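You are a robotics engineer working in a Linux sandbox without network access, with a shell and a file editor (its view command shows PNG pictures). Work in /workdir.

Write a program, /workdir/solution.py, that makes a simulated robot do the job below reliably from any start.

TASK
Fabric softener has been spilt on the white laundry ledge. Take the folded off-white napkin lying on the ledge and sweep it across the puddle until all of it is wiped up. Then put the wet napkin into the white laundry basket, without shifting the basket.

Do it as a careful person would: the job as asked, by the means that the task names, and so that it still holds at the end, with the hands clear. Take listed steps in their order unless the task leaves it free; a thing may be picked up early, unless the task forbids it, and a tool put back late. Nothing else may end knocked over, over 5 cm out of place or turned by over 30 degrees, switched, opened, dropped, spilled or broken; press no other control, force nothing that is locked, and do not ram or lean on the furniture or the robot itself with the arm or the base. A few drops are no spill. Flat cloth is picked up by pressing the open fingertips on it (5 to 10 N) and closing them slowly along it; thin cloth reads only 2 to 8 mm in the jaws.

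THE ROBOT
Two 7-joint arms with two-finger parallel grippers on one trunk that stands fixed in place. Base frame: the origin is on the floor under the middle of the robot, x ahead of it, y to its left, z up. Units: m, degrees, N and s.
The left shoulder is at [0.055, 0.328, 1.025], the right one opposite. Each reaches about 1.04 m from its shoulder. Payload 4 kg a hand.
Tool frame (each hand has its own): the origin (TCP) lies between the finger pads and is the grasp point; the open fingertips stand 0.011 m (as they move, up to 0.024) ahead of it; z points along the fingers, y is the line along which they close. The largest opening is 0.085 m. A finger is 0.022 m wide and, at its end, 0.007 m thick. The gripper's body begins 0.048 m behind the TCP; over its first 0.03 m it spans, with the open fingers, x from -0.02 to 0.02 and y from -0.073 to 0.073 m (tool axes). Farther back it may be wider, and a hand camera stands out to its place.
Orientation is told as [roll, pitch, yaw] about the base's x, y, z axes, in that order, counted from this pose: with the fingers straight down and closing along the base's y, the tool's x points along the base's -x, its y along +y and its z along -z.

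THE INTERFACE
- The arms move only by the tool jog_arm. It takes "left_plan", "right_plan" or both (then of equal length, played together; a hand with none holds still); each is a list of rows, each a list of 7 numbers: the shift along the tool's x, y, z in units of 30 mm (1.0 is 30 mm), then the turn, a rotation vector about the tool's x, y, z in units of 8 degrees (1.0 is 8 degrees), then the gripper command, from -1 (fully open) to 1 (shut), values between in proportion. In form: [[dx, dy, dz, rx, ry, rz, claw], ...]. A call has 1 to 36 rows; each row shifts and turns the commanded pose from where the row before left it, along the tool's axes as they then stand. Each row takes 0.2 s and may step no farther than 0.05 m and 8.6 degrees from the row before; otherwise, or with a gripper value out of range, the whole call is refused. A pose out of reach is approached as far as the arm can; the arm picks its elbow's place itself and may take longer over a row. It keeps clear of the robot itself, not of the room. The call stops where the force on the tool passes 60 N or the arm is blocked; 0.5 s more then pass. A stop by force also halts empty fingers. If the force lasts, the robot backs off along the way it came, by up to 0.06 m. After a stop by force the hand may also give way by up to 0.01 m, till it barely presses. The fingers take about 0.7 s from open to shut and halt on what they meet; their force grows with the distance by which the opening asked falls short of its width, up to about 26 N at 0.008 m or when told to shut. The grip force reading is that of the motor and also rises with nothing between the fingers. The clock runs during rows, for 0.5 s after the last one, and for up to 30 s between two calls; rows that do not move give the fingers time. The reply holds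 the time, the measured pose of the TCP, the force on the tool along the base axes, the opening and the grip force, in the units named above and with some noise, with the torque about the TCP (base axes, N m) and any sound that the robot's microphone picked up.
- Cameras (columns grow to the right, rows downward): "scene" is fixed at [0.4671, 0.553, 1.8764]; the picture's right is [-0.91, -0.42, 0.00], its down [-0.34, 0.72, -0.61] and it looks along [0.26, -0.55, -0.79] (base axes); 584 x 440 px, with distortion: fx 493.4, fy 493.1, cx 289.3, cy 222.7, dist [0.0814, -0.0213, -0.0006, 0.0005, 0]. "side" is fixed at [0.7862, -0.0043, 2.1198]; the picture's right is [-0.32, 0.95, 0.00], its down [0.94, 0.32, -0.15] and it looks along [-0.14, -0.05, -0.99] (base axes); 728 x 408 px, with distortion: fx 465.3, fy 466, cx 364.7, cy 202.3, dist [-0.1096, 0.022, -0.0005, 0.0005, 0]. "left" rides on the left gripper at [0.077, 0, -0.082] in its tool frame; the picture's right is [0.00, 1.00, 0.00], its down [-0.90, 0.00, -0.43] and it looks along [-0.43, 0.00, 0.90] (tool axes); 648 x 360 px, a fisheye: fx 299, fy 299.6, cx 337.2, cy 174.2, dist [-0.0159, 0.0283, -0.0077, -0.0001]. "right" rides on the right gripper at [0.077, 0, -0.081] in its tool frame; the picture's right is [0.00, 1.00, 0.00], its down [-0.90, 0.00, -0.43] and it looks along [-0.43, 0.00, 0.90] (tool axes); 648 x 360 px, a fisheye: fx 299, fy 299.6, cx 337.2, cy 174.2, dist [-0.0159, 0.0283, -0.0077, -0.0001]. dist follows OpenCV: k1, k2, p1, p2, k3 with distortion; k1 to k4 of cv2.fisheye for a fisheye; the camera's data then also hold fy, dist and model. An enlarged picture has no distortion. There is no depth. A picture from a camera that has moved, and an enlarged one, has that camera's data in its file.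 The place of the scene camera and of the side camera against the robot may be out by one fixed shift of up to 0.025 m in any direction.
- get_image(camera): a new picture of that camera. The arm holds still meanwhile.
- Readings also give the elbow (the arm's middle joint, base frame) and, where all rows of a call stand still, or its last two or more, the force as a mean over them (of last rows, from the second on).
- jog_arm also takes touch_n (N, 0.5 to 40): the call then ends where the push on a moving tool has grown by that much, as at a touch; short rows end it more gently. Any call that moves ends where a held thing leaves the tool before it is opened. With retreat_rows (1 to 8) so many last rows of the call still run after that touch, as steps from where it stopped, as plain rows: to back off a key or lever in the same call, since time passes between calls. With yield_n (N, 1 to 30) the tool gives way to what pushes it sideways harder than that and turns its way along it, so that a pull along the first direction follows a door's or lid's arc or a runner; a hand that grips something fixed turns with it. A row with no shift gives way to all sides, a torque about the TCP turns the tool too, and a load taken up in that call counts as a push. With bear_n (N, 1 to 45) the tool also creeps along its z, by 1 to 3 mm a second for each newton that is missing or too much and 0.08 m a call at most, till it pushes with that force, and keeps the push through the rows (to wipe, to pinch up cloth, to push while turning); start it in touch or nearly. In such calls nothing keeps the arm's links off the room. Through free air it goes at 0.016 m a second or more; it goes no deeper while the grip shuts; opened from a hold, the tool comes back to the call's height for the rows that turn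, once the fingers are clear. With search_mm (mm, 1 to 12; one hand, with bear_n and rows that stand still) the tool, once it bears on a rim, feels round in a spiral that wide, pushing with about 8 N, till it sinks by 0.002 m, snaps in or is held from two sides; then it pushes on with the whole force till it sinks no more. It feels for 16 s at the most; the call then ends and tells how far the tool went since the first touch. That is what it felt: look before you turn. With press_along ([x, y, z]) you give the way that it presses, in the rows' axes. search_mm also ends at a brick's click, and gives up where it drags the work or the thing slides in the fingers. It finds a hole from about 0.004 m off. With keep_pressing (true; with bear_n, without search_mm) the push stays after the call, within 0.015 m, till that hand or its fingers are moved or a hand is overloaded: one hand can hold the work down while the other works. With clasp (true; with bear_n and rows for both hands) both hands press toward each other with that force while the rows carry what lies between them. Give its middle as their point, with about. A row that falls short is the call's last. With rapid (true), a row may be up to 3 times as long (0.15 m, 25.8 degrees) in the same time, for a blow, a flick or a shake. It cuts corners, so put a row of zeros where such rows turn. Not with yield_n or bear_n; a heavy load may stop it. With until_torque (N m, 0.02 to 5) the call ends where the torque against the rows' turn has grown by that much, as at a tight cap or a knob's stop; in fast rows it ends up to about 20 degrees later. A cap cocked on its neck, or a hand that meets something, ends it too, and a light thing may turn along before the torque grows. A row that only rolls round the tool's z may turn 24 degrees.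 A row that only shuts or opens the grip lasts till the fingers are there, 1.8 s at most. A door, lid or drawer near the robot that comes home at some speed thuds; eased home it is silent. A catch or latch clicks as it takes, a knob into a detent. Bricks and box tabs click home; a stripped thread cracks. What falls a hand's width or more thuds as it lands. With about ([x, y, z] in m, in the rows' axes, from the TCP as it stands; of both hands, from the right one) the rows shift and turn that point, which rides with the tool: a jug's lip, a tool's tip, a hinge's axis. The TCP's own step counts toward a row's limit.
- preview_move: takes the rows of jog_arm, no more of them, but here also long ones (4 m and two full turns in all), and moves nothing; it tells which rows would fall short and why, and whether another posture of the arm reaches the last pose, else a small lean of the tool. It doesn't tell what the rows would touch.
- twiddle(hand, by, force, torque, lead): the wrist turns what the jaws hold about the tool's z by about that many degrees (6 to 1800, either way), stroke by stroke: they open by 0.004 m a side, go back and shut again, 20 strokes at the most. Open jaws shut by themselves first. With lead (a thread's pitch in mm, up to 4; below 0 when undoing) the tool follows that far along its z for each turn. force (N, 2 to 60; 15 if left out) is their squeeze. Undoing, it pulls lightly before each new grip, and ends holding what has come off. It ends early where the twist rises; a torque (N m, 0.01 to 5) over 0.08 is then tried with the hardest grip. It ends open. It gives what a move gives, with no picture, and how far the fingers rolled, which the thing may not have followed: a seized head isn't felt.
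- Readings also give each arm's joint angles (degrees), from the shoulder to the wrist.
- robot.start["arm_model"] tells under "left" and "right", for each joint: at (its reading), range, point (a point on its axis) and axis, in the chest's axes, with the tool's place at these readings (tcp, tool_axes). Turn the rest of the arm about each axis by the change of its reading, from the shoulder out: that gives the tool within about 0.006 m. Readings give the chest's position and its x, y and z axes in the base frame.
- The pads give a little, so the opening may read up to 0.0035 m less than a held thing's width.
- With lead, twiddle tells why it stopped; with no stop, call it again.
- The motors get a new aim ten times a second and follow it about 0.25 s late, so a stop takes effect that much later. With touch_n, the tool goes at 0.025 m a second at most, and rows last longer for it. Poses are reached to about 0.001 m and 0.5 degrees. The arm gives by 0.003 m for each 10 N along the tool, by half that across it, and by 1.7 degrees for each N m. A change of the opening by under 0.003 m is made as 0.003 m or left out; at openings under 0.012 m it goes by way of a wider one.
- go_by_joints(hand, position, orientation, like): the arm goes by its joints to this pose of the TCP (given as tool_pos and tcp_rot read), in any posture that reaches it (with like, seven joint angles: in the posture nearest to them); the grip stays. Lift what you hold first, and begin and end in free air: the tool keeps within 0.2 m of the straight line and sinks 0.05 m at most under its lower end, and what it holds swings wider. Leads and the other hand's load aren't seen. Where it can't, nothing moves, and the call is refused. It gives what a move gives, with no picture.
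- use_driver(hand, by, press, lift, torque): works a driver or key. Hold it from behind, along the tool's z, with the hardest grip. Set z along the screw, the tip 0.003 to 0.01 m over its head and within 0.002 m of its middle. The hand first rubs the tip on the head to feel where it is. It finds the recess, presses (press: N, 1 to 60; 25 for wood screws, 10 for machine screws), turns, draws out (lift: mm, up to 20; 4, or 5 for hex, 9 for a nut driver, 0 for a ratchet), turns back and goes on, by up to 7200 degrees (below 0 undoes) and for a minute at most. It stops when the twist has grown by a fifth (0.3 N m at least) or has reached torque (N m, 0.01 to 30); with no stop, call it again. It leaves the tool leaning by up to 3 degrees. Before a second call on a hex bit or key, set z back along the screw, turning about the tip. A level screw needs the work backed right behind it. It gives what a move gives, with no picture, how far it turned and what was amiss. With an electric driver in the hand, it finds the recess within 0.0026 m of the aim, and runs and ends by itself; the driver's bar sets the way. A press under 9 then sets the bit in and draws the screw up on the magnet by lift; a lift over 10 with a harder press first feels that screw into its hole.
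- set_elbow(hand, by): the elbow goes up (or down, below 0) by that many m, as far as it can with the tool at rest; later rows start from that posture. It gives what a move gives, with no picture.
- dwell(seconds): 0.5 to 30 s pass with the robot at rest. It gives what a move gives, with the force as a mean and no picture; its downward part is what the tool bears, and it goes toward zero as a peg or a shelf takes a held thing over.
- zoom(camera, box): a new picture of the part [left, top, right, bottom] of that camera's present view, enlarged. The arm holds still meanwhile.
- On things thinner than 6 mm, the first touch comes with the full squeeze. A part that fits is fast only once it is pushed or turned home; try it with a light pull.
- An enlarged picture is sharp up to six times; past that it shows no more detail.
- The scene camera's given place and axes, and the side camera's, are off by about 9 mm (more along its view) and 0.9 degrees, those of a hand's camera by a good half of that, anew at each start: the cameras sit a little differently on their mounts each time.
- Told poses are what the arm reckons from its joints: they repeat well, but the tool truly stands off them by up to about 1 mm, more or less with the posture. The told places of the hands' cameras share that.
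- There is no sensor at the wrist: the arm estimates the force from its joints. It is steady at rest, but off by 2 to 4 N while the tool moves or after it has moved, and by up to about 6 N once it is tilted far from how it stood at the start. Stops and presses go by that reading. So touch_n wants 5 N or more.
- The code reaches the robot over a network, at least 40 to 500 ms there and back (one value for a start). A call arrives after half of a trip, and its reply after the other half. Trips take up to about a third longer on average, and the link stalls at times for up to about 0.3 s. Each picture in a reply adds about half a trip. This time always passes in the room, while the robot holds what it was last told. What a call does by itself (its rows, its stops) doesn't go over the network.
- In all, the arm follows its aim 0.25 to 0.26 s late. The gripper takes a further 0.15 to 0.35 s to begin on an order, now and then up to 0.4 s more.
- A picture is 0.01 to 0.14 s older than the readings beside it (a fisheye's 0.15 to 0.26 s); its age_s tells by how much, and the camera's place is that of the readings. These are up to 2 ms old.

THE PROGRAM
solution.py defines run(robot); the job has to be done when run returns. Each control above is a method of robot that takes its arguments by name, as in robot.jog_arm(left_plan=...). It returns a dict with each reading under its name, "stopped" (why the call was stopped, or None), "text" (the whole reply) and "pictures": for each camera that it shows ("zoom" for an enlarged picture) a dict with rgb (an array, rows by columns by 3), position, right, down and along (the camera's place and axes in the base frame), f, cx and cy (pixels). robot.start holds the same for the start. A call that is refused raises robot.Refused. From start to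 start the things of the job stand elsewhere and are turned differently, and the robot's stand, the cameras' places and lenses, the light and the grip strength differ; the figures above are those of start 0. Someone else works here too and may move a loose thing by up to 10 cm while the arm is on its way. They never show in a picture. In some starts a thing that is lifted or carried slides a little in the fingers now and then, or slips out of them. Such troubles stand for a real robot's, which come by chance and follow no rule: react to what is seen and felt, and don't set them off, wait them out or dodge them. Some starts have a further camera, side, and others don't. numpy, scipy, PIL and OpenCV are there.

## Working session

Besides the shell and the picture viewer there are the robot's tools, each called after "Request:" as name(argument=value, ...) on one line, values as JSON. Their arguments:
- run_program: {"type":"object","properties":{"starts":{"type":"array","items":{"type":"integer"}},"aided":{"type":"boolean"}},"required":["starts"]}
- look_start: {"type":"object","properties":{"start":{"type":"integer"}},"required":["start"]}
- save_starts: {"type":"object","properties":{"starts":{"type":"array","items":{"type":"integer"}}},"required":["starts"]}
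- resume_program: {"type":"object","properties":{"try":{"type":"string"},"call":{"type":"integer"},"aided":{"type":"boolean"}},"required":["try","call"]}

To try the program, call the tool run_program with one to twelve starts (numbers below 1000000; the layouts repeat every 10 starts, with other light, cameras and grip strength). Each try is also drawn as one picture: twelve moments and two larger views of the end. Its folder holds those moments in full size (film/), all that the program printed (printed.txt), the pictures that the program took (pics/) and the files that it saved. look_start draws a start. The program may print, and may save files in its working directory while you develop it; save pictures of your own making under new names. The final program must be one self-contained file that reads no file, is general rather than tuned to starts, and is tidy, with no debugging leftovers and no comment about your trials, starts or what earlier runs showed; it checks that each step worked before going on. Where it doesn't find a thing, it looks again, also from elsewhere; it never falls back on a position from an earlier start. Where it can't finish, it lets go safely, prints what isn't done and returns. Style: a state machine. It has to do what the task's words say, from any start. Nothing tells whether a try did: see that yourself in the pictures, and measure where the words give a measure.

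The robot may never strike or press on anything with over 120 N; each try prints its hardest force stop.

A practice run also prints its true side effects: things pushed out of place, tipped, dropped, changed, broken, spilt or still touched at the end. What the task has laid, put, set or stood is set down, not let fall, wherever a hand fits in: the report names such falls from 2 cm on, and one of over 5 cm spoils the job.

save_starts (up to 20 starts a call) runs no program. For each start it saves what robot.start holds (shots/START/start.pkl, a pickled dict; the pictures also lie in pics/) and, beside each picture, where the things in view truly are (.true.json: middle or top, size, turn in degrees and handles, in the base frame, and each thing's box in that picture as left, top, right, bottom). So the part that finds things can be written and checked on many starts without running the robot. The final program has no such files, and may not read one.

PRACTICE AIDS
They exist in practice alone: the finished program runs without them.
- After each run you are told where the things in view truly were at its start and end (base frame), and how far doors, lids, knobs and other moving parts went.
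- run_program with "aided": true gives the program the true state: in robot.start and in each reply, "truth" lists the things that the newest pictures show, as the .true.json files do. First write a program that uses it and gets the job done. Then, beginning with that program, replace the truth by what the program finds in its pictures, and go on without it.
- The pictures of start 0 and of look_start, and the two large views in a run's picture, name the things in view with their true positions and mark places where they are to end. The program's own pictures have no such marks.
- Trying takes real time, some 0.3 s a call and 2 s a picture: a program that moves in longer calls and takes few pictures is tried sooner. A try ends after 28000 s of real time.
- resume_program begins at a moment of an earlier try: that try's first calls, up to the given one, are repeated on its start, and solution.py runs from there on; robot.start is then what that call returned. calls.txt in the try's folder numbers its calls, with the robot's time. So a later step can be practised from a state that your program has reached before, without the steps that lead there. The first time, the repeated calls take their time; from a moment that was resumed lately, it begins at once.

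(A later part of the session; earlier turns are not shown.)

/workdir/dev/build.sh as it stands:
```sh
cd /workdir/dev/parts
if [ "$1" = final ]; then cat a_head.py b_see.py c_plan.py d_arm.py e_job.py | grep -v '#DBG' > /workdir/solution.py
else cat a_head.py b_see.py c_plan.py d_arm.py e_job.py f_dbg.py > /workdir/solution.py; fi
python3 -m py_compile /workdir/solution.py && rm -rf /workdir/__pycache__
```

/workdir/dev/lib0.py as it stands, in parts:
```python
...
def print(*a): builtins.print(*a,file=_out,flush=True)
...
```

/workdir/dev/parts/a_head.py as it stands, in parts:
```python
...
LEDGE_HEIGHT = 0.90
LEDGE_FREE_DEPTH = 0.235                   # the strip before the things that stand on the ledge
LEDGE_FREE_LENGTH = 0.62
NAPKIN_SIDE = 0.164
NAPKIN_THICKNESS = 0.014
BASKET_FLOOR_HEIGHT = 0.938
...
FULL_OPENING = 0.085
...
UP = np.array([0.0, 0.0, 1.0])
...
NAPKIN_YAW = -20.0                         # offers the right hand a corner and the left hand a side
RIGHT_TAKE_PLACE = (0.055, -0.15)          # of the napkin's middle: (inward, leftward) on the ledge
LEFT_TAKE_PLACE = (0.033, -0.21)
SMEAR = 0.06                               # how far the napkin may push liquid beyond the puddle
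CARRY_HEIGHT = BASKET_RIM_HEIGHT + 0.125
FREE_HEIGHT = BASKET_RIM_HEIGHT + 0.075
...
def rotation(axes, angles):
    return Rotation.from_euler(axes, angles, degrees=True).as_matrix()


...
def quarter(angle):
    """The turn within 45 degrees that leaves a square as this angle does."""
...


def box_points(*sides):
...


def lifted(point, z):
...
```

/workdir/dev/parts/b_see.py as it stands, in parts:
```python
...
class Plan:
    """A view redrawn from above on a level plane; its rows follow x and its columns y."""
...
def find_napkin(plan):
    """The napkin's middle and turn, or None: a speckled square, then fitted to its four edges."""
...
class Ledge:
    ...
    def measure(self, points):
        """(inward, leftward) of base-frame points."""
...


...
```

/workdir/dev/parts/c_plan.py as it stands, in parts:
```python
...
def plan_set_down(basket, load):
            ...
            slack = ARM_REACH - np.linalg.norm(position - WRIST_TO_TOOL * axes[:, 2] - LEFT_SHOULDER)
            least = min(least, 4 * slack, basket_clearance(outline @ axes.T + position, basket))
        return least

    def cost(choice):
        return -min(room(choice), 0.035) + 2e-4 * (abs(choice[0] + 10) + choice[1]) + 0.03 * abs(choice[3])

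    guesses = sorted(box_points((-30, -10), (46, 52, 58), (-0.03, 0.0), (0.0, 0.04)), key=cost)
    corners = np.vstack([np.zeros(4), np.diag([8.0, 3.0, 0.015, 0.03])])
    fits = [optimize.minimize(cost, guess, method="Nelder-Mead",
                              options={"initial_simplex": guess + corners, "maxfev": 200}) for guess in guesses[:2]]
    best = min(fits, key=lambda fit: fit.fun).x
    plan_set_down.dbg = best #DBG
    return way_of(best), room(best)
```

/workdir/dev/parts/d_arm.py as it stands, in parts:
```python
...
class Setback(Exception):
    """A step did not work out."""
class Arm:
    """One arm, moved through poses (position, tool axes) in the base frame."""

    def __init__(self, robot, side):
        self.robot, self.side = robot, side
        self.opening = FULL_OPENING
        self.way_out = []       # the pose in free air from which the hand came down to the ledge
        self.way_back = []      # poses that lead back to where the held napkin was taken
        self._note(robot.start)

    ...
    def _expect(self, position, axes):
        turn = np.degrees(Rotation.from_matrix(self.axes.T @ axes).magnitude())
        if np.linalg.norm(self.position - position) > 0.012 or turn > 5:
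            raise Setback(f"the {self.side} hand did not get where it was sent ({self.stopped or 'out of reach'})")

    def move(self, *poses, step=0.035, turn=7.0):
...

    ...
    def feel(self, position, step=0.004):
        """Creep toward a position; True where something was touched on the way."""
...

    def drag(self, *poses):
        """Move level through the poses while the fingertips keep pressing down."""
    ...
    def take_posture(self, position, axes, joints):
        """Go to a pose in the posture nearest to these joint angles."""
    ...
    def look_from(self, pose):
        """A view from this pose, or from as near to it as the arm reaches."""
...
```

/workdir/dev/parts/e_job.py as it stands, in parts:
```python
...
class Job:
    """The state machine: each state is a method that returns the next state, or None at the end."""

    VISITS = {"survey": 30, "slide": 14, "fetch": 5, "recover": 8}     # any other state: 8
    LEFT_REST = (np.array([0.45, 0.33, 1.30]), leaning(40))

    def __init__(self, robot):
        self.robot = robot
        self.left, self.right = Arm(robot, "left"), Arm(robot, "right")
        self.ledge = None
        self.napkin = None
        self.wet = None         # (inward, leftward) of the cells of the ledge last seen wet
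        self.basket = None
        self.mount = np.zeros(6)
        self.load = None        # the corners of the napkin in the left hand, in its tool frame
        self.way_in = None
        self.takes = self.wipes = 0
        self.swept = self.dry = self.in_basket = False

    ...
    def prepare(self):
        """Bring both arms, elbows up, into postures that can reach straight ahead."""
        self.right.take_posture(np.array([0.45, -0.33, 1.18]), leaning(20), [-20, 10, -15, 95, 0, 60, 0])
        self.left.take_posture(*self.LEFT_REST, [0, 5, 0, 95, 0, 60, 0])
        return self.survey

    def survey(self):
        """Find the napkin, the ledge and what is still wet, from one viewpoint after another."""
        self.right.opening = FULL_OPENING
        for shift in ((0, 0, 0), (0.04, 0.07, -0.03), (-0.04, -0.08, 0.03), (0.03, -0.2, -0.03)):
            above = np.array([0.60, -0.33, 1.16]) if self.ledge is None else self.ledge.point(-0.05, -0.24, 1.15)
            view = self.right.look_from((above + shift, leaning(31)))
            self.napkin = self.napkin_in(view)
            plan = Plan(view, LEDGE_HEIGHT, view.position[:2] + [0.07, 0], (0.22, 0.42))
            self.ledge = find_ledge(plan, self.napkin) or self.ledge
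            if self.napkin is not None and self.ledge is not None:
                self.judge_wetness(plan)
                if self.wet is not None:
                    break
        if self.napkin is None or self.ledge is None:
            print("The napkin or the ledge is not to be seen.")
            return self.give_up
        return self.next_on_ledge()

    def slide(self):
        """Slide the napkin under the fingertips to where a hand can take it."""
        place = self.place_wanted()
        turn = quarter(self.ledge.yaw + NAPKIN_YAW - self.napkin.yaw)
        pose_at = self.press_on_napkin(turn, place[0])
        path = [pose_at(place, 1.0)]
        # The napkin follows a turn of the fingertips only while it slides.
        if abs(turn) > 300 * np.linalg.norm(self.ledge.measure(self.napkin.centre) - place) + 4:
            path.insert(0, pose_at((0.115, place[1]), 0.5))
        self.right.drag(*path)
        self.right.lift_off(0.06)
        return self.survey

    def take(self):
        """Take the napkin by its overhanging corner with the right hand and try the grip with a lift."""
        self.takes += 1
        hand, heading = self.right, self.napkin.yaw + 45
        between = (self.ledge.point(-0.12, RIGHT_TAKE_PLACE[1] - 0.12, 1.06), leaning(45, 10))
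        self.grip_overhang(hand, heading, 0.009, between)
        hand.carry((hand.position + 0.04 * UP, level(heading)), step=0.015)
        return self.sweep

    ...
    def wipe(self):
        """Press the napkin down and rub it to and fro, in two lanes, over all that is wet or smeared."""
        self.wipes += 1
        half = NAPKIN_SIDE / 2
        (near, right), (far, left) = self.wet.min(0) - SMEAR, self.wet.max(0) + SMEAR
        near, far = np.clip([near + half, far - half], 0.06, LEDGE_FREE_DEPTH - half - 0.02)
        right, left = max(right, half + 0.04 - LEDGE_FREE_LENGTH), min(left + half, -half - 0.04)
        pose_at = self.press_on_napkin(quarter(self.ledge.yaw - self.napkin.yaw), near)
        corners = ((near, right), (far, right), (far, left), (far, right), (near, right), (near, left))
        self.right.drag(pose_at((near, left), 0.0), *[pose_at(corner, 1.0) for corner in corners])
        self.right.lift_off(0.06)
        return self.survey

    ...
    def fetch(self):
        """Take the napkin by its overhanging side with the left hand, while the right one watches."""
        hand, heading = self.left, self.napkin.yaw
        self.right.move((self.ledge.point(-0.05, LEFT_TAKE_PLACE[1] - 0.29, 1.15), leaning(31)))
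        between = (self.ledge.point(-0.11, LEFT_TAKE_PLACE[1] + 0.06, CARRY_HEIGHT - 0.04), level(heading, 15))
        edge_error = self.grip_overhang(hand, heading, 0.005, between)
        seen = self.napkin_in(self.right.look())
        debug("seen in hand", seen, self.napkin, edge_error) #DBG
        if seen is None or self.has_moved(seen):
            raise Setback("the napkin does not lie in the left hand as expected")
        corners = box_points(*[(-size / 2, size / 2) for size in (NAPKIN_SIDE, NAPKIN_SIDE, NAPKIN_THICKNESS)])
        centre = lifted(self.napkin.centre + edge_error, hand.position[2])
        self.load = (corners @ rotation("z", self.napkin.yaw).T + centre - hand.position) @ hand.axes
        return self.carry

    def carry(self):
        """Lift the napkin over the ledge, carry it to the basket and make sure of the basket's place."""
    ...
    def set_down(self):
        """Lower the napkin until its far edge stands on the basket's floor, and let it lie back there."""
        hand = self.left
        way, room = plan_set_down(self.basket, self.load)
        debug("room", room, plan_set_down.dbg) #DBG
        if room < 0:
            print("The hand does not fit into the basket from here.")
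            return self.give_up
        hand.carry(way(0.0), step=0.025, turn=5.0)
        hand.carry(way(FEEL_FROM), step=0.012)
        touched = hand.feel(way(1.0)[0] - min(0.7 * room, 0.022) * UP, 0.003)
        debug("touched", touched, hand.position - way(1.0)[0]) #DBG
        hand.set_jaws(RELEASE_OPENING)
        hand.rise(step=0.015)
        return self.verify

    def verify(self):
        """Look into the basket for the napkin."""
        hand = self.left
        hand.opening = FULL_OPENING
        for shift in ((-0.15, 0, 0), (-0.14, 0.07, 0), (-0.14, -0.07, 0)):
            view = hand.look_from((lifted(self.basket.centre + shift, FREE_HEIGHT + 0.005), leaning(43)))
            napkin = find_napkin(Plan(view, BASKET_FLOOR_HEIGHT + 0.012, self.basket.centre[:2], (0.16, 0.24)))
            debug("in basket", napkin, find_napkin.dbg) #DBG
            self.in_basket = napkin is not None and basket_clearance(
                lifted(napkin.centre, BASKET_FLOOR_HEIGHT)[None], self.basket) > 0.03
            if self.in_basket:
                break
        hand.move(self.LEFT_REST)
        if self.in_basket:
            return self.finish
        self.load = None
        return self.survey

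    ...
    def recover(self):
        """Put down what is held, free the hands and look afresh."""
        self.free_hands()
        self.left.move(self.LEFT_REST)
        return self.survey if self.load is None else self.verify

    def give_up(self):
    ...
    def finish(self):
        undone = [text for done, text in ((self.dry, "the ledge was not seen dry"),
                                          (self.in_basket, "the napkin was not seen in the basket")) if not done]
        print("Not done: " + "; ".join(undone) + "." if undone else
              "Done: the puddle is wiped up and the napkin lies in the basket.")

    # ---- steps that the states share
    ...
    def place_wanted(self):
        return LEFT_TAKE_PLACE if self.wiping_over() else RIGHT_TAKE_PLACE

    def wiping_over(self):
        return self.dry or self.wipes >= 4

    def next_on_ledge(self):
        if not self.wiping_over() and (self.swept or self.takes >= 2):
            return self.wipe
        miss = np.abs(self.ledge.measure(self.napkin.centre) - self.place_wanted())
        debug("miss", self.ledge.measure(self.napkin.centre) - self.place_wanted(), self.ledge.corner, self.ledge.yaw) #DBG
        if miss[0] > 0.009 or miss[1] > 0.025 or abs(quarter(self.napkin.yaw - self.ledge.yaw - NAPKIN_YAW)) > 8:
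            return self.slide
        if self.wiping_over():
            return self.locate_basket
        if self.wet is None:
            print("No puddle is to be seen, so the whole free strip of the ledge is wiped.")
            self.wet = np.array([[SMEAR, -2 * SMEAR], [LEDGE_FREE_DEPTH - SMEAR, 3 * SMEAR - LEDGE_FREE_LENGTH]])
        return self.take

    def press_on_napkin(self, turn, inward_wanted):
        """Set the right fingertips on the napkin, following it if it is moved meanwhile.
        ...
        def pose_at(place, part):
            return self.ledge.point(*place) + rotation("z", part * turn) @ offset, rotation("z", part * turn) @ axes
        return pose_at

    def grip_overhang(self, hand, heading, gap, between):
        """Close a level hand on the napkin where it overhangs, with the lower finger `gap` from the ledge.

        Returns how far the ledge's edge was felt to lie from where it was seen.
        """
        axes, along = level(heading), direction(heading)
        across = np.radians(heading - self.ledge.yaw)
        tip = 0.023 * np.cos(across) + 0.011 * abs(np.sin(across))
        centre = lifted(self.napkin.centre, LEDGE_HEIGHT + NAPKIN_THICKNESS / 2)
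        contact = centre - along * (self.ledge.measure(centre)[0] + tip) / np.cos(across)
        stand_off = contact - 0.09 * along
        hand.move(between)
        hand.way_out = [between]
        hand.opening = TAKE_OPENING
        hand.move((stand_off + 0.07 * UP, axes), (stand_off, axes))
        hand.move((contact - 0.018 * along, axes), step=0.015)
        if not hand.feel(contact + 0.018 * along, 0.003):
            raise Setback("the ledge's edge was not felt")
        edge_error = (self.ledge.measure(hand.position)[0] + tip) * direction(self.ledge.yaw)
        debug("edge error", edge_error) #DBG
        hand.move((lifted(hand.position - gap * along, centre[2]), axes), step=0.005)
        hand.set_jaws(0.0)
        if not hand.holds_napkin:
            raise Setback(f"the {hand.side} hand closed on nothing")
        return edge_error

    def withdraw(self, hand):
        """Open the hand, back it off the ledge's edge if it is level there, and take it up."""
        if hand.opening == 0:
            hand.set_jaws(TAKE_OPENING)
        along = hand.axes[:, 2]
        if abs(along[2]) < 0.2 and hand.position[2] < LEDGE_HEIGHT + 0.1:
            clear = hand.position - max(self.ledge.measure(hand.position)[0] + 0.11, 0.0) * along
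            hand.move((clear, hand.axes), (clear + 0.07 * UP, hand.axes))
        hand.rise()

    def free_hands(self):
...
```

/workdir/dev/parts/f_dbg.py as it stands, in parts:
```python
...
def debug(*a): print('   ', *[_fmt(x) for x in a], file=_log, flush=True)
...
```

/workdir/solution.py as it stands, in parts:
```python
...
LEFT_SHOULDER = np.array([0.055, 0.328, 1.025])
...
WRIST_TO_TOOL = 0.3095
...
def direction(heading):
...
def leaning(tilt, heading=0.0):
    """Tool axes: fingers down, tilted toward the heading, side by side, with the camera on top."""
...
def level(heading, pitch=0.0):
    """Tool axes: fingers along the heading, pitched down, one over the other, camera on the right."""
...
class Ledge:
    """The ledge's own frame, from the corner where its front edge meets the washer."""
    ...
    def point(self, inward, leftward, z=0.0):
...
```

View /workdir/dev/o.png

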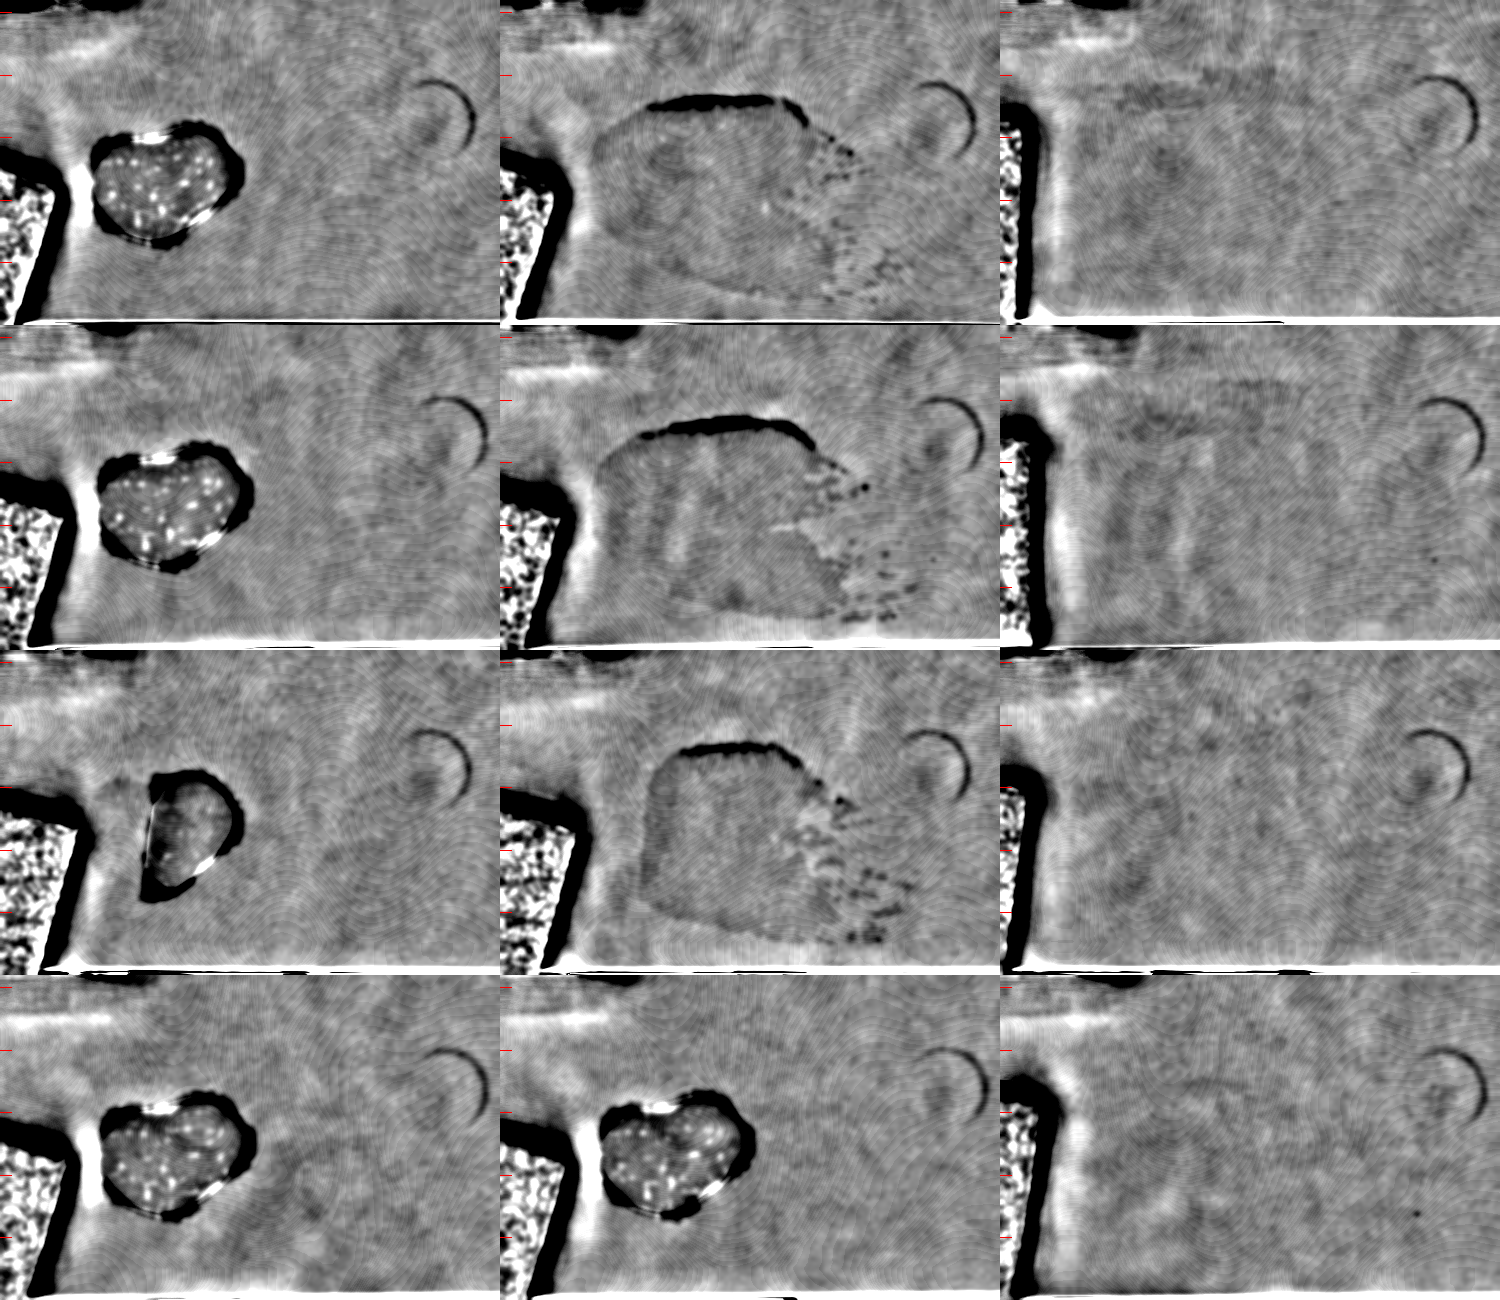

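```bash
cd /workdir/dev; cat > k3.py <<'E'
import sys; sys.path.insert(0,'/workdir')
from solution import *
from scipy.spatial.transform import Slerp
SH=LEFT_SHOULDER*[1,-1,1]
def path(L,place,yaw,aside,back):
    h=yaw+45; axes,along=level(h),direction(h); across=np.radians(h-L.yaw)
    tip=0.023*np.cos(across)+0.011*abs(np.sin(across))
    c=L.point(*place,0.907); contact=c-along*(place[0]+tip)/np.cos(across)
    so=contact-back*along
    return [(L.point(-0.12,place[1]-0.12,1.06),leaning(45,10)),(so+[0,-aside,0.07],axes),(so,axes)]
def mind(P):
    out=[]
    for (a,A),(b,B) in zip(P,P[1:]):
        s=Slerp([0,1],Rotation.from_matrix([A,B]))
        out.append(min(np.linalg.norm(a+t*(b-a)-WRIST_TO_TOOL*s(t).as_matrix()[:,2]-SH) for t in np.linspace(0,1,21)))
    return np.round(out,3)
for off in [(0,0),(0,.05),(0,.1),(-.05,0),(-.05,.1)]:
    L=Ledge([0.655+off[0],-0.117+off[1]],0)
    for aside,back in((0,0.09),(0.08,0.09),(0.08,0.075)):
        print(off,aside,back,*[mind(path(L,pl,y,aside,back)) for pl,y in (((0.055,-0.15),-20),((0.046,-0.125),-28),((0.046,-0.125),-20),((0.055,-0.20),-20))])
E
python3 k3.py; rm -f log.txt
```

```text
(0, 0) 0 0.09 [0.262 0.262] [0.205 0.205] [0.247 0.247] [0.293 0.293]
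(0, 0) 0.08 0.09 [0.313 0.283] [0.239 0.229] [0.293 0.269] [0.351 0.312]
(0, 0) 0.08 0.075 [0.318 0.29 ] [0.248 0.24 ] [0.299 0.278] [0.355 0.317]
(0, 0.05) 0 0.09 [0.238 0.238] [0.198 0.199] [0.228 0.228] [0.262 0.262]
(0, 0.05) 0.08 0.09 [0.28  0.261] [0.215 0.213] [0.262 0.25 ] [0.313 0.283]
(0, 0.05) 0.08 0.075 [0.286 0.27 ] [0.227 0.225] [0.27 0.26] [0.318 0.29 ]
(0, 0.1) 0 0.09 [0.222 0.222] [0.2   0.204] [0.218 0.218] [0.238 0.238]
(0, 0.1) 0.08 0.09 [0.251 0.243] [0.201 0.201] [0.238 0.235] [0.28  0.261]
(0, 0.1) 0.08 0.075 [0.26  0.253] [0.214 0.214] [0.248 0.245] [0.286 0.27 ]
(-0.05, 0) 0 0.09 [0.223 0.223] [0.16 0.16] [0.205 0.205] [0.259 0.259]
(-0.05, 0) 0.08 0.09 [0.282 0.248] [0.201 0.189] [0.259 0.232] [0.323 0.28 ]
(-0.05, 0) 0.08 0.075 [0.285 0.253] [0.208 0.198] [0.263 0.239] [0.325 0.284]
(-0.05, 0.1) 0 0.09 [0.175 0.175] [0.151 0.158] [0.169 0.17 ] [0.194 0.194]
(-0.05, 0.1) 0.08 0.09 [0.211 0.201] [0.154 0.154] [0.195 0.19 ] [0.244 0.222]
(-0.05, 0.1) 0.08 0.075 [0.218 0.21 ] [0.166 0.167] [0.203 0.2  ] [0.249 0.23 ]
```

```bash
cd /workdir/dev; cat > k3.py <<'E'
import sys; sys.path.insert(0,'/workdir')
from solution import *
from scipy.spatial.transform import Slerp
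SH=LEFT_SHOULDER*[1,-1,1]
def path(L,place,yaw,aside,h):
    axes,along=level(h),direction(h)
    aim=L.point(*place,0.907)-0.095*direction(yaw+45)
    so=aim-0.07*along
    return [(L.point(-0.12,place[1]-0.12,1.06),leaning(45,10)),(so+[0,-aside,0.07],axes),(so,axes)]
def mind(P):
    out=[]
    for (a,A),(b,B) in zip(P,P[1:]):
        s=Slerp([0,1],Rotation.from_matrix([A,B]))
        out.append(min(np.linalg.norm(a+t*(b-a)-WRIST_TO_TOOL*s(t).as_matrix()[:,2]-SH) for t in np.linspace(0,1,21)))
    return np.round(out,3)
for off in [(0,0),(0,.05),(0,.1),(-.05,0),(-.05,.1)]:
    L=Ledge([0.655+off[0],-0.117+off[1]],0)
    for aside,h in((0.08,28),(0.08,30),(0.08,33)):
        print(off,aside,h,*[mind(path(L,pl,y,aside,h)) for pl,y in (((0.055,-0.15),-20),((0.046,-0.125),-28),((0.046,-0.125),-20),((0.055,-0.20),-20))])
E
python3 k3.py; rm -f log.txt
```

```text
(0, 0) 0.08 28 [0.337 0.306] [0.301 0.277] [0.313 0.286] [0.374 0.334]
(0, 0) 0.08 30 [0.349 0.316] [0.314 0.287] [0.325 0.297] [0.386 0.346]
(0, 0) 0.08 33 [0.368 0.334] [0.333 0.303] [0.345 0.313] [0.395 0.364]
(0, 0.05) 0.08 28 [0.303 0.283] [0.271 0.258] [0.281 0.266] [0.337 0.306]
(0, 0.05) 0.08 30 [0.316 0.293] [0.282 0.268] [0.293 0.276] [0.349 0.316]
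(0, 0.05) 0.08 33 [0.334 0.309] [0.3   0.282] [0.311 0.291] [0.368 0.334]
(0, 0.1) 0.08 28 [0.275 0.266] [0.246 0.243] [0.256 0.25 ] [0.303 0.283]
(0, 0.1) 0.08 30 [0.287 0.275] [0.257 0.252] [0.267 0.259] [0.316 0.293]
(0, 0.1) 0.08 33 [0.304 0.29 ] [0.274 0.266] [0.283 0.274] [0.334 0.309]
(-0.05, 0) 0.08 28 [0.304 0.269] [0.267 0.239] [0.279 0.249] [0.344 0.301]
(-0.05, 0) 0.08 30 [0.317 0.28 ] [0.28 0.25] [0.292 0.26 ] [0.358 0.313]
(-0.05, 0) 0.08 33 [0.336 0.298] [0.299 0.266] [0.311 0.277] [0.363 0.331]
(-0.05, 0.1) 0.08 28 [0.234 0.223] [0.203 0.198] [0.213 0.207] [0.267 0.243]
(-0.05, 0.1) 0.08 30 [0.246 0.233] [0.214 0.208] [0.224 0.216] [0.279 0.253]
(-0.05, 0.1) 0.08 33 [0.263 0.248] [0.231 0.222] [0.242 0.231] [0.298 0.269]
```

```bash
cd /workdir; python3 dev/stat.py 013 014 015; awk '{ if (length($0)>110 && $0 !~ /#DBG/) print FILENAME": "FNR": "length($0) }' dev/parts/[a-e]*.py
```

```text
013_start22 P s sl s T SW s W s sl s B F C D V .
    L3696/1949 L3708/2061 e+6 L0/534 L0/199 e+7 (100 102) room 0.035 F in:(1.000 0.970 0.832 0.169)
    grip t101 t101 s101 s101 c67 c66 c67 c66 c67 s67 s67 s66 s67 Emin r  l max y 
013_start27 P s sl s T SW s W s sl s B F C D V .
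    L3599/1881 None:slide None:slide L3629/2097 e+0 L0/598 L0/205 e-2 (89 94) room 0.035 T-0.007 in:(1.000 1.000 0.810 0.169)
    grip t104 t104 s104 s104 c67 c66 c67 c68 s66 s66 s67 s67 Emin r  l max y 
013_start30 P s sl s T SW s W s sl s B F C D V .
    L3906/2020 L3861/1930 e+3 L0/695 L0/214 e+3 (96 102) room 0.035 T0.006 in:(1.000 1.000 0.792 0.169)
    grip t95 t95 s94 s95 c70 c70 c71 c81 s82 s82 s82 s82 Emin r  l max y 
014_start31 P s sl s T SW s W s sl s B F C D V .
    L3563/2079 L3524/2015 e+4 L77/704 L0/183 e+5 (69 75) room 0.035 T-0.004 in:(1.001 1.000 0.849 0.168)
    grip t94 t95 s95 s94 c64 c63 c63 c64 c65 s63 s64 s64 Emin r [ 0.03 -0.6   1.19] l max y 0.36
014_start33 P s sl s T SW s W s sl s B F C D V .
    L3763/1840 None:slide None:slide L3749/2144 e-2 L68/805 L0/242 e+0 (72 76) room 0.035 T-0.002 in:(1.001 1.000 0.850 0.172)
    grip t97 s96 s97 c66 c65 c64 c67 s69 s68 s69 Emin r [ 0.03 -0.72  1.14] l max y 0.34
014_start34 P s sl s T SW s W s sl s B F C D V .
    L3561/2043 None:slide None:slide L3545/1837 e+1 L152/798 L0/183 None:slide None:slide e+1 (70 74) room 0.035 T0.005 in:(1.000 1.000 0.850 0.171)
    grip t100 t100 s100 s99 c69 c68 c68 c75 s76 s75 s75 Emin r [ 0.03 -0.62  1.18] l max y 0.36
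014_start35 P s sl s T SW s W s sl s B F C D V .
    L3789/2020 None:slide None:slide L3822/2183 e+5 L0/729 L0/238 None:slide e+3 (71 74) room 0.026 T-0.005 in:(0.999 1.000 0.798 0.170)
    grip t101 t101 s100 s101 c69 c69 c69 c69 c68 s69 s68 s69 Emin r [ 0.03 -0.74  0.8 ] l max y 0.33
014_start36 P s sl s T SW s W s sl s sl s B F C D V .
    L3989/1620 L3960/1562 e+5 L0/395 L0/0 e+5 (75 76) room 0.035 T in:(1.000 0.982 0.836 0.167)
    grip t98 t98 s98 s99 c69 c68 c69 c70 s70 s70 s71 Emin r [ 0.03 -0.63  1.19] l max y 0.49
014_start38 P s sl s T SW s W s sl s B F C D V .
    L3595/1971 L3587/2085 e+0 L0/362 L0/206 e-1 (72 75) room 0.033 T-0.001 in:(1.000 1.000 0.820 0.168)
    grip t105 t105 s106 s105 c70 c71 c71 c70 c71 s71 s71 s70 Emin r [ 0.03 -0.72  0.83] l max y 0.49
014_start39 P s sl s T SW s W s sl s B F C D V .
    L3597/2189 L3642/2118 e+8 L0/738 L0/200 e+7 (71 75) room 0.031 T0.001 in:(1.001 1.000 0.828 0.171)
    grip t93 t93 s92 s93 c64 c65 c65 c71 s71 s71 s71 Emin r [ 0.03 -0.73  0.82] l max y 0.35
014_start45 P s sl s T SW s W s sl s B F C D V !R V !R V !R V !R V !R V !R V !R V !R !G .
    L3852/1723 L3812/1776 e+9 L0/390 L0/157 e+10 (51 85) room 0.009 T0.015 SHORT:verify SHORT:verify SHORT:verify SHORT:verify SHORT:verify SHORT:verify SHORT:verify SHORT:verify
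    grip t100 t100 s99 s100 c64 c64 c64 c72 s78 s78 s77 Emin r [ 0.03 -0.72  1.13] l max y 0.43
015_start40 P s sl s T SW s W s sl s B F C D V .
    L3692/2249 L3668/2231 e+9 L0/583 L0/225 e+10 (71 75) room 0.035 T-0.004 in:(1.000 0.792 0.766 0.169)
    grip t99 t99 s100 s99 c65 c65 c65 c66 c66 s65 s67 s66 Emin r [ 0.03 -0.65  1.18] l max y 0.49
015_start41 P s sl s T SW s W s sl s B F C D V .
    L3791/2109 L3800/2098 e-1 L0/761 L0/236 e-2 (70 72) room 0.035 T-0.002 in:(1.000 0.990 0.808 0.171)
    grip t97 t97 s97 s96 c73 c72 c72 c73 s73 s73 s73 Emin r [ 0.03 -0.61  1.18] l max y 0.49
015_start42 P s sl s T SW s W s sl s B F C D V .
    L3536/2021 L2469/1815 e+2 L0/551 L0/227 e+4 (67 73) room 0.035 T-0.002 in:(1.000 0.960 0.818 0.171)
    grip t99 t99 s99 s99 c70 c70 c70 c70 s69 s70 s71 Emin r [ 0.03 -0.7   1.18] l max y 0.35
015_start43 P s sl s T SW s W s sl s B F C D V .
    L3625/2091 L3593/1961 e+2 L74/734 L0/245 e+2 (77 79) room 0.035 T-0.004 in:(1.000 1.000 0.864 0.171)
    grip t96 s95 s95 c69 c68 c69 c68 s68 s68 s68 Emin r [ 0.03 -0.73  1.11] l max y 0.34
015_start44 P s sl s T SW s W s sl s B F C D V .
    L3921/1550 L3611/1639 e-2 L0/419 L0/0 e-2 (70 72) room 0.035 T0.005 in:(1.000 1.000 0.837 0.173)
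    grip t97 t97 s96 s96 c64 c64 c64 c70 s77 s75 s77 Emin r [ 0.03 -0.64  1.19] l max y 0.49
015_start45 P s sl s T SW s W s sl s B F C D V .
    L3852/1723 None:slide L3777/1712 e+9 L65/426 L0/144 e+10 (75 75) room 0.025 T-0.005 in:(0.997 1.000 0.802 0.175)
    grip t100 t100 s99 s99 c68 c68 c68 c68 s69 s69 s68 Emin r [ 0.03 -0.72  1.13] l max y 0.34
015_start47 P s sl s T !R s T !R s W s sl s B F C D V .
    L3760/1813 L3751/2145 SHORT:take L3771/2078 SHORT:take L3767/2097 L0/227 e-1 (71 71) room 0.035 T0.005 in:(1.000 1.000 0.836 0.173)
    grip c68 c69 c69 c68 s68 s77 s76 Emin r [ 0.03 -0.71  1.06] l max y 0.39
015_start48 P s sl s T SW s W s sl s B F C D V .
    L3656/1439 L3631/1321 e+2 L171/320 L0/0 e+2 (73 75) room 0.032 T-0.001 in:(1.000 0.990 0.801 0.168)
    grip t93 t93 s94 s94 c70 c70 c70 c71 c70 s71 s70 s70 Emin r [ 0.03 -0.73  0.82] l max y 0.37
dev/parts/c_plan.py: 65: 116
dev/parts/d_arm.py: 51: 115
dev/parts/e_job.py: 51: 113
dev/parts/e_job.py: 135: 111
dev/parts/e_job.py: 141: 111
dev/parts/e_job.py: 186: 111
dev/parts/e_job.py: 215: 113
dev/parts/e_job.py: 264: 113
dev/parts/e_job.py: 270: 113
dev/parts/e_job.py: 307: 116
```

```bash
cd /workdir/dev/parts; python3 - <<'E'
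import re
def sub(f,a,b):
    s=open(f).read(); assert s.count(a)==1,(f,a,s.count(a)); open(f,'w').write(s.replace(a,b))
J='e_job.py'
sub('a_head.py','''RIGHT_TAKE_PLACE = (0.055, -0.15)''','''RIGHT_TAKE_HEADING = 30.0
RIGHT_TAKE_PLACE = (0.055, -0.15)''')
sub(J,'''    LEFT_REST = (np.array([0.45, 0.33, 1.30]), leaning(40))
''','''    LEFT_REST = (np.array([0.45, 0.33, 1.30]), leaning(40))
    RIGHT_REST = (np.array([0.45, -0.33, 1.18]), leaning(20))
''')
sub(J,'''        self.right.take_posture(np.array([0.45, -0.33, 1.18]), leaning(20), [-20, 10, -15, 95, 0, 60, 0])
        self.left.take_posture(*self.LEFT_REST, [0, 5, 0, 95, 0, 60, 0])
        return self.survey
''','''        self.right.take_posture(*self.RIGHT_REST, [-20, 10, -15, 95, 0, 60, 0])
        self.left.take_posture(*self.LEFT_REST, [0, 5, 0, 95, 0, 60, 0])
        return self.survey if self.load is None else self.verify
''')
sub(J,'''        for shift in ((0, 0, 0), (0.04, 0.07, -0.03), (-0.04, -0.08, 0.03), (0.03, -0.2, -0.03)):
            above = np.array([0.60, -0.33, 1.16]) if self.ledge is None else self.ledge.point(-0.05, -0.24, 1.15)
            view = self.right.look_from((above + shift, leaning(31)))
''','''        for shift in ((0, 0, 0), (0.04, 0.07, -0.03), (-0.04, -0.08, 0.03), (0.03, -0.2, -0.03)):
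            above = (0.60, -0.33, 1.16) if self.ledge is None else self.ledge.point(-0.05, -0.24, 1.15)
            view = self.right.look_from((np.add(above, shift), leaning(31)))
''')
sub(J,'''        self.takes += 1
        hand, heading = self.right, self.napkin.yaw + 45
        between = (self.ledge.point(-0.12, RIGHT_TAKE_PLACE[1] - 0.12, 1.06), leaning(45, 10))
        self.grip_overhang(hand, heading, 0.009, between)
        hand.carry(''','''        hand, heading = self.right, self.ledge.yaw + RIGHT_TAKE_HEADING
        corner = self.napkin.centre - 0.095 * direction(self.napkin.yaw + 45)
        between = (self.ledge.point(-0.12, self.place_wanted()[1] - 0.12, 1.06), leaning(45, 10))
        self.takes += 1
        self.grip_overhang(hand, corner, heading, 0.009, between)
        hand.carry(''')
sub(J,'''        right, left = max(right, half + 0.04 - LEDGE_FREE_LENGTH), min(left + half, -half - 0.04)
        pose_at = self.press_on_napkin(quarter(self.ledge.yaw - self.napkin.yaw), near)
        corners = ((near, right), (far, right), (far, left), (far, right), (near, right), (near, left))
        self.right.drag(pose_at((near, left), 0.0), *[pose_at(corner, 1.0) for corner in corners])
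''','''        left = min(left + half, -half - 0.04)
        pose_at = self.press_on_napkin(quarter(self.ledge.yaw - self.napkin.yaw), near)
        corners = []
        for end in np.maximum([right, right - 0.04], half + 0.04 - LEDGE_FREE_LENGTH):
            corners += [(near, end), (far, end), (far, left), (far, end), (near, end), (near, left)]
        self.right.drag(pose_at((near, left), 0.0), *[pose_at(corner, 1.0) for corner in corners])
''')
sub(J,'''        between = (self.ledge.point(-0.11, LEFT_TAKE_PLACE[1] + 0.06, CARRY_HEIGHT - 0.04), level(heading, 15))
        edge_error = self.grip_overhang(hand, heading, 0.005, between)
''','''        side = self.napkin.centre - NAPKIN_SIDE / 2 * direction(heading)
        between = self.ledge.point(-0.11, LEFT_TAKE_PLACE[1] + 0.06, CARRY_HEIGHT - 0.04)
        edge_error = self.grip_overhang(hand, side, heading, 0.005, (between, level(heading, 15)))
''')
sub(J,'''        corners = box_points(*[(-size / 2, size / 2) for size in (NAPKIN_SIDE, NAPKIN_SIDE, NAPKIN_THICKNESS)])
''','''        corners = box_points(*[(-0.5, 0.5)] * 3) * [NAPKIN_SIDE, NAPKIN_SIDE, NAPKIN_THICKNESS]
''')
sub(J,'''        touched = hand.feel(way(1.0)[0] - min(0.7 * room, 0.022) * UP, 0.003)
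        debug("touched", touched, hand.position - way(1.0)[0]) #DBG
''','''        hand.feel(way(1.0)[0] - min(0.7 * room, 0.022) * UP, 0.003)
        debug("touched", bool(hand.stopped), hand.position - way(1.0)[0]) #DBG
''')
sub(J,'''            view = hand.look_from((lifted(self.basket.centre + shift, FREE_HEIGHT + 0.005), leaning(43)))
            napkin = find_napkin(Plan(view, BASKET_FLOOR_HEIGHT + 0.012, self.basket.centre[:2], (0.16, 0.24)))
''','''            view = hand.look_from((lifted(self.basket.centre + shift, FREE_HEIGHT + 0.005), leaning(43)))
            plan = Plan(view, BASKET_FLOOR_HEIGHT + 0.012, self.basket.centre[:2], (0.16, 0.24))
            napkin = find_napkin(plan)
''')
sub(J,'''        """Put down what is held, free the hands and look afresh."""
        self.free_hands()
        self.left.move(self.LEFT_REST)
        return self.survey if self.load is None else self.verify
''','''        """Put down what is held, free the hands and begin afresh."""
        self.free_hands()
        self.left.move(self.LEFT_REST)
        self.right.move(self.RIGHT_REST)
        return self.prepare
''')
sub(J,'''        undone = [text for done, text in ((self.dry, "the ledge was not seen dry"),
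                                          (self.in_basket, "the napkin was not seen in the basket")) if not done]
        print("Not done: " + "; ".join(undone) + "." if undone else
              "Done: the puddle is wiped up and the napkin lies in the basket.")
''','''        if not self.dry:
            print("Not done: the ledge was not seen dry.")
        if not self.in_basket:
            print("Not done: the napkin was not seen in the basket.")
        if self.dry and self.in_basket:
            print("Done: the puddle is wiped up and the napkin lies in the basket.")
''')
sub(J,'''        return LEFT_TAKE_PLACE if self.wiping_over() else RIGHT_TAKE_PLACE
''','''        """Where the napkin should lie for the next grip; after a failed one the right hand tries elsewhere."""
        if self.wiping_over():
            return LEFT_TAKE_PLACE
        return RIGHT_TAKE_PLACE[0], RIGHT_TAKE_PLACE[1] - 0.06 * self.takes
''')
sub(J,'''self.takes >= 2)''','''self.takes >= 3)''')
sub(J,'''        if miss[0] > 0.009 or miss[1] > 0.025 or abs(quarter(self.napkin.yaw - self.ledge.yaw - NAPKIN_YAW)) > 8:
''','''        if miss[0] > 0.009 or miss[1] > 0.025 or abs(self.turn_wanted()) > 8:
''')
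sub(J,'''    def wiping_over(self):''','''    def turn_wanted(self):
        return quarter(self.ledge.yaw + NAPKIN_YAW - self.napkin.yaw)

    def wiping_over(self):''')
sub(J,'''        place = self.place_wanted()
        turn = quarter(self.ledge.yaw + NAPKIN_YAW - self.napkin.yaw)
''','''        place, turn = self.place_wanted(), self.turn_wanted()
''')
sub(J,'''            self.wet = np.array([[SMEAR, -2 * SMEAR], [LEDGE_FREE_DEPTH - SMEAR, 3 * SMEAR - LEDGE_FREE_LENGTH]])
''','''            self.wet = np.array([[SMEAR, -2 * SMEAR],
                                 [LEDGE_FREE_DEPTH - SMEAR, 3 * SMEAR - LEDGE_FREE_LENGTH]])
''')
sub(J,'''            return self.ledge.point(*place) + rotation("z", part * turn) @ offset, rotation("z", part * turn) @ axes
''','''            turned = rotation("z", part * turn)
            return self.ledge.point(*place) + turned @ offset, turned @ axes
''')
sub(J,'''    def grip_overhang(self, hand, heading, gap, between):
        """Close a level hand on the napkin where it overhangs, with the lower finger `gap` from the ledge.
''','''    def grip_overhang(self, hand, overhang, heading, gap, between):
        """Close a level hand on the napkin's overhanging part, with the lower finger `gap` from the ledge.
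''')
sub(J,'''        centre = lifted(self.napkin.centre, LEDGE_HEIGHT + NAPKIN_THICKNESS / 2)
        contact = centre - along * (self.ledge.measure(centre)[0] + tip) / np.cos(across)
        stand_off = contact - 0.09 * along
''','''        overhang = lifted(overhang, LEDGE_HEIGHT + NAPKIN_THICKNESS / 2)
        contact = overhang - along * (self.ledge.measure(overhang)[0] + tip) / np.cos(across)
        stand_off = overhang - 0.07 * along
''')
sub(J,'''        hand.move((stand_off + 0.07 * UP, axes), (stand_off, axes))''','''        hand.move((stand_off + hand.way_up, axes), (stand_off, axes))''')
sub(J,'''gap * along, centre[2])''','''gap * along, overhang[2])''')
sub(J,'''            clear = hand.position - max(self.ledge.measure(hand.position)[0] + 0.11, 0.0) * along
            hand.move((clear, hand.axes), (clear + 0.07 * UP, hand.axes))
''','''            clear = hand.position - max(self.ledge.measure(hand.position)[0] + 0.105, 0.0) * along
            hand.move((clear, hand.axes), (clear + hand.way_up, hand.axes))
''')
sub(J,'''        self.left, self.right = Arm(robot, "left"), Arm(robot, "right")
''','''        self.left = Arm(robot, "left", way_up=(0, 0, 0.07))
        self.right = Arm(robot, "right", way_up=(0, -0.08, 0.07))    # sideways, or its elbow folds too far
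''')
A='d_arm.py'
sub(A,'''    def __init__(self, robot, side):
        self.robot, self.side = robot, side
        self.opening = FULL_OPENING
''','''    def __init__(self, robot, side, way_up):
        self.robot, self.side = robot, side
        self.opening = FULL_OPENING
        self.way_up = way_up    # the shift that takes the level hand from before the ledge to above it
''')
sub(A,'''            raise Setback(f"the {self.side} hand did not get where it was sent ({self.stopped or 'out of reach'})")
''','''            raise Setback(f"the {self.side} hand fell short ({self.stopped or 'out of reach'})")
''')
sub('c_plan.py','''    corners = np.vstack([np.zeros(4), np.diag([8.0, 3.0, 0.015, 0.03])])
    fits = [optimize.minimize(cost, guess, method="Nelder-Mead",
                              options={"initial_simplex": guess + corners, "maxfev": 200}) for guess in guesses[:2]]
''','''    simplex = np.vstack([np.zeros(4), np.diag([8.0, 3.0, 0.015, 0.03])])
    fits = [optimize.minimize(cost, guess, method="Nelder-Mead",
                              options={"initial_simplex": guess + simplex, "maxfev": 200})
            for guess in guesses[:2]]
''')
E
cd /workdir; sh dev/build.sh; awk '{ if (length($0)>110 && $0 !~ /#DBG/) print FILENAME": "FNR": "length($0) }' dev/parts/[a-e]*.py; sed -n 1,60p runs/015_start40/log.txt | cut -c1-150 | grep -A22 "== take"
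```

```text
dev/parts/e_job.py: 263: 111
== take
  r 30.8 [ 0.527 -0.39   1.06 ] [   0   45 -170] F [ 1 -1  2] w 0.0851 q [-29   1  -8 121 -52  28  72] E [ 0.06 -0.34  1.45] 
  r 34.7 [ 0.541 -0.343  0.908] [-90   0 116] F [ 1 -2  1] w 0.0303 q [ -47   69  -12  138 -114   90  119] E [ 0.32 -0.62  1.18] 
  r 36.3 [ 0.605 -0.312  0.907] [-90   0 116] F [-1 -2  1] w 0.0303 q [ -38   67  -18  132 -126   86  113] E [ 0.36 -0.57  1.19] 
  r 39.1 [ 0.63  -0.3    0.906] [-90   0 116] F [-2 -2  3] w 0.0303 q [ -36   66  -20  128 -130   84  112] E [ 0.37 -0.56  1.2 ] STOP ight hand): the 
    edge error [0.009 0.    0.   ]
  r 40.1 [ 0.622 -0.304  0.907] [-90   0 116] F [ 0 -2  2] w 0.0303 q [ -36   66  -19  130 -129   85  112] E [ 0.37 -0.56  1.2 ] 
  r 41.6 [ 0.622 -0.304  0.907] [-90   0 116] F [ 0 -1  2] w 0.01 q [ -36   66  -19  130 -129   84  112] E [ 0.37 -0.56  1.2 ] 
       TRUE [0.712, -0.261, 0.907] -19.000 1
  r 42.8 [ 0.622 -0.303  0.947] [-90   0 116] F [-1 -3  2] w 0.01 q [ -37   59  -20  132 -131   82  108] E [ 0.34 -0.55  1.24] 
       TRUE [0.712, -0.26, 0.947] -19.000 0
== sweep
  r 48.9 [ 0.623 -0.584  0.905] [-90   0 100] F [-1 -2  1] w 0.01 q [ -57   64   -9  112 -117   81   89] E [ 0.26 -0.65  1.21] 
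       TRUE [0.722, -0.567, 0.905] -35.000 0
  r 54.3 [ 0.622 -0.304  0.905] [-90   0 116] F [-1 -3  1] w 0.01 q [ -36   67  -19  129 -129   85  112] E [ 0.37 -0.56  1.19] 
       TRUE [0.712, -0.261, 0.905] -19.000 0
  r 55.8 [ 0.622 -0.304  0.905] [-90   0 116] F [-1 -3  2] w 0.03 q [ -36   67  -19  129 -129   85  112] E [ 0.37 -0.56  1.19] 
       TRUE [0.712, -0.26, 0.907] -19.000 0
  r 57.6 [ 0.545 -0.341  0.975] [-90   0 116] F [ 0 -2  1] w 0.03 q [ -46   54  -14  142 -118   87  109] E [ 0.29 -0.58  1.27] 
  r 60.9 [ 0.527 -0.39   1.06 ] [   0   45 -170] F [ 0 -1  2] w 0.03 q [-30   1  -8 122 -53  27  74] E [ 0.06 -0.34  1.45] 
== survey
  r 62.9 [ 0.597 -0.359  1.15 ] [  0  31 179] F [ 0 -1  0] w 0.0851 q [-7  9 -3 85 -2 55  4] E [ 0.13 -0.34  1.44] 
    pic 5
```

```bash
cd /workdir/dev/parts; python3 - <<'E'
s=open('e_job.py').read()
s=s.replace('"""Where the napkin should lie for the next grip; after a failed one the right hand tries elsewhere."""','"""Where the napkin should lie to be taken; after a failed grip the right hand tries elsewhere."""')
open('e_job.py','w').write(s)
E
cd /workdir; sh dev/build.sh
```

```text
(no output)
```

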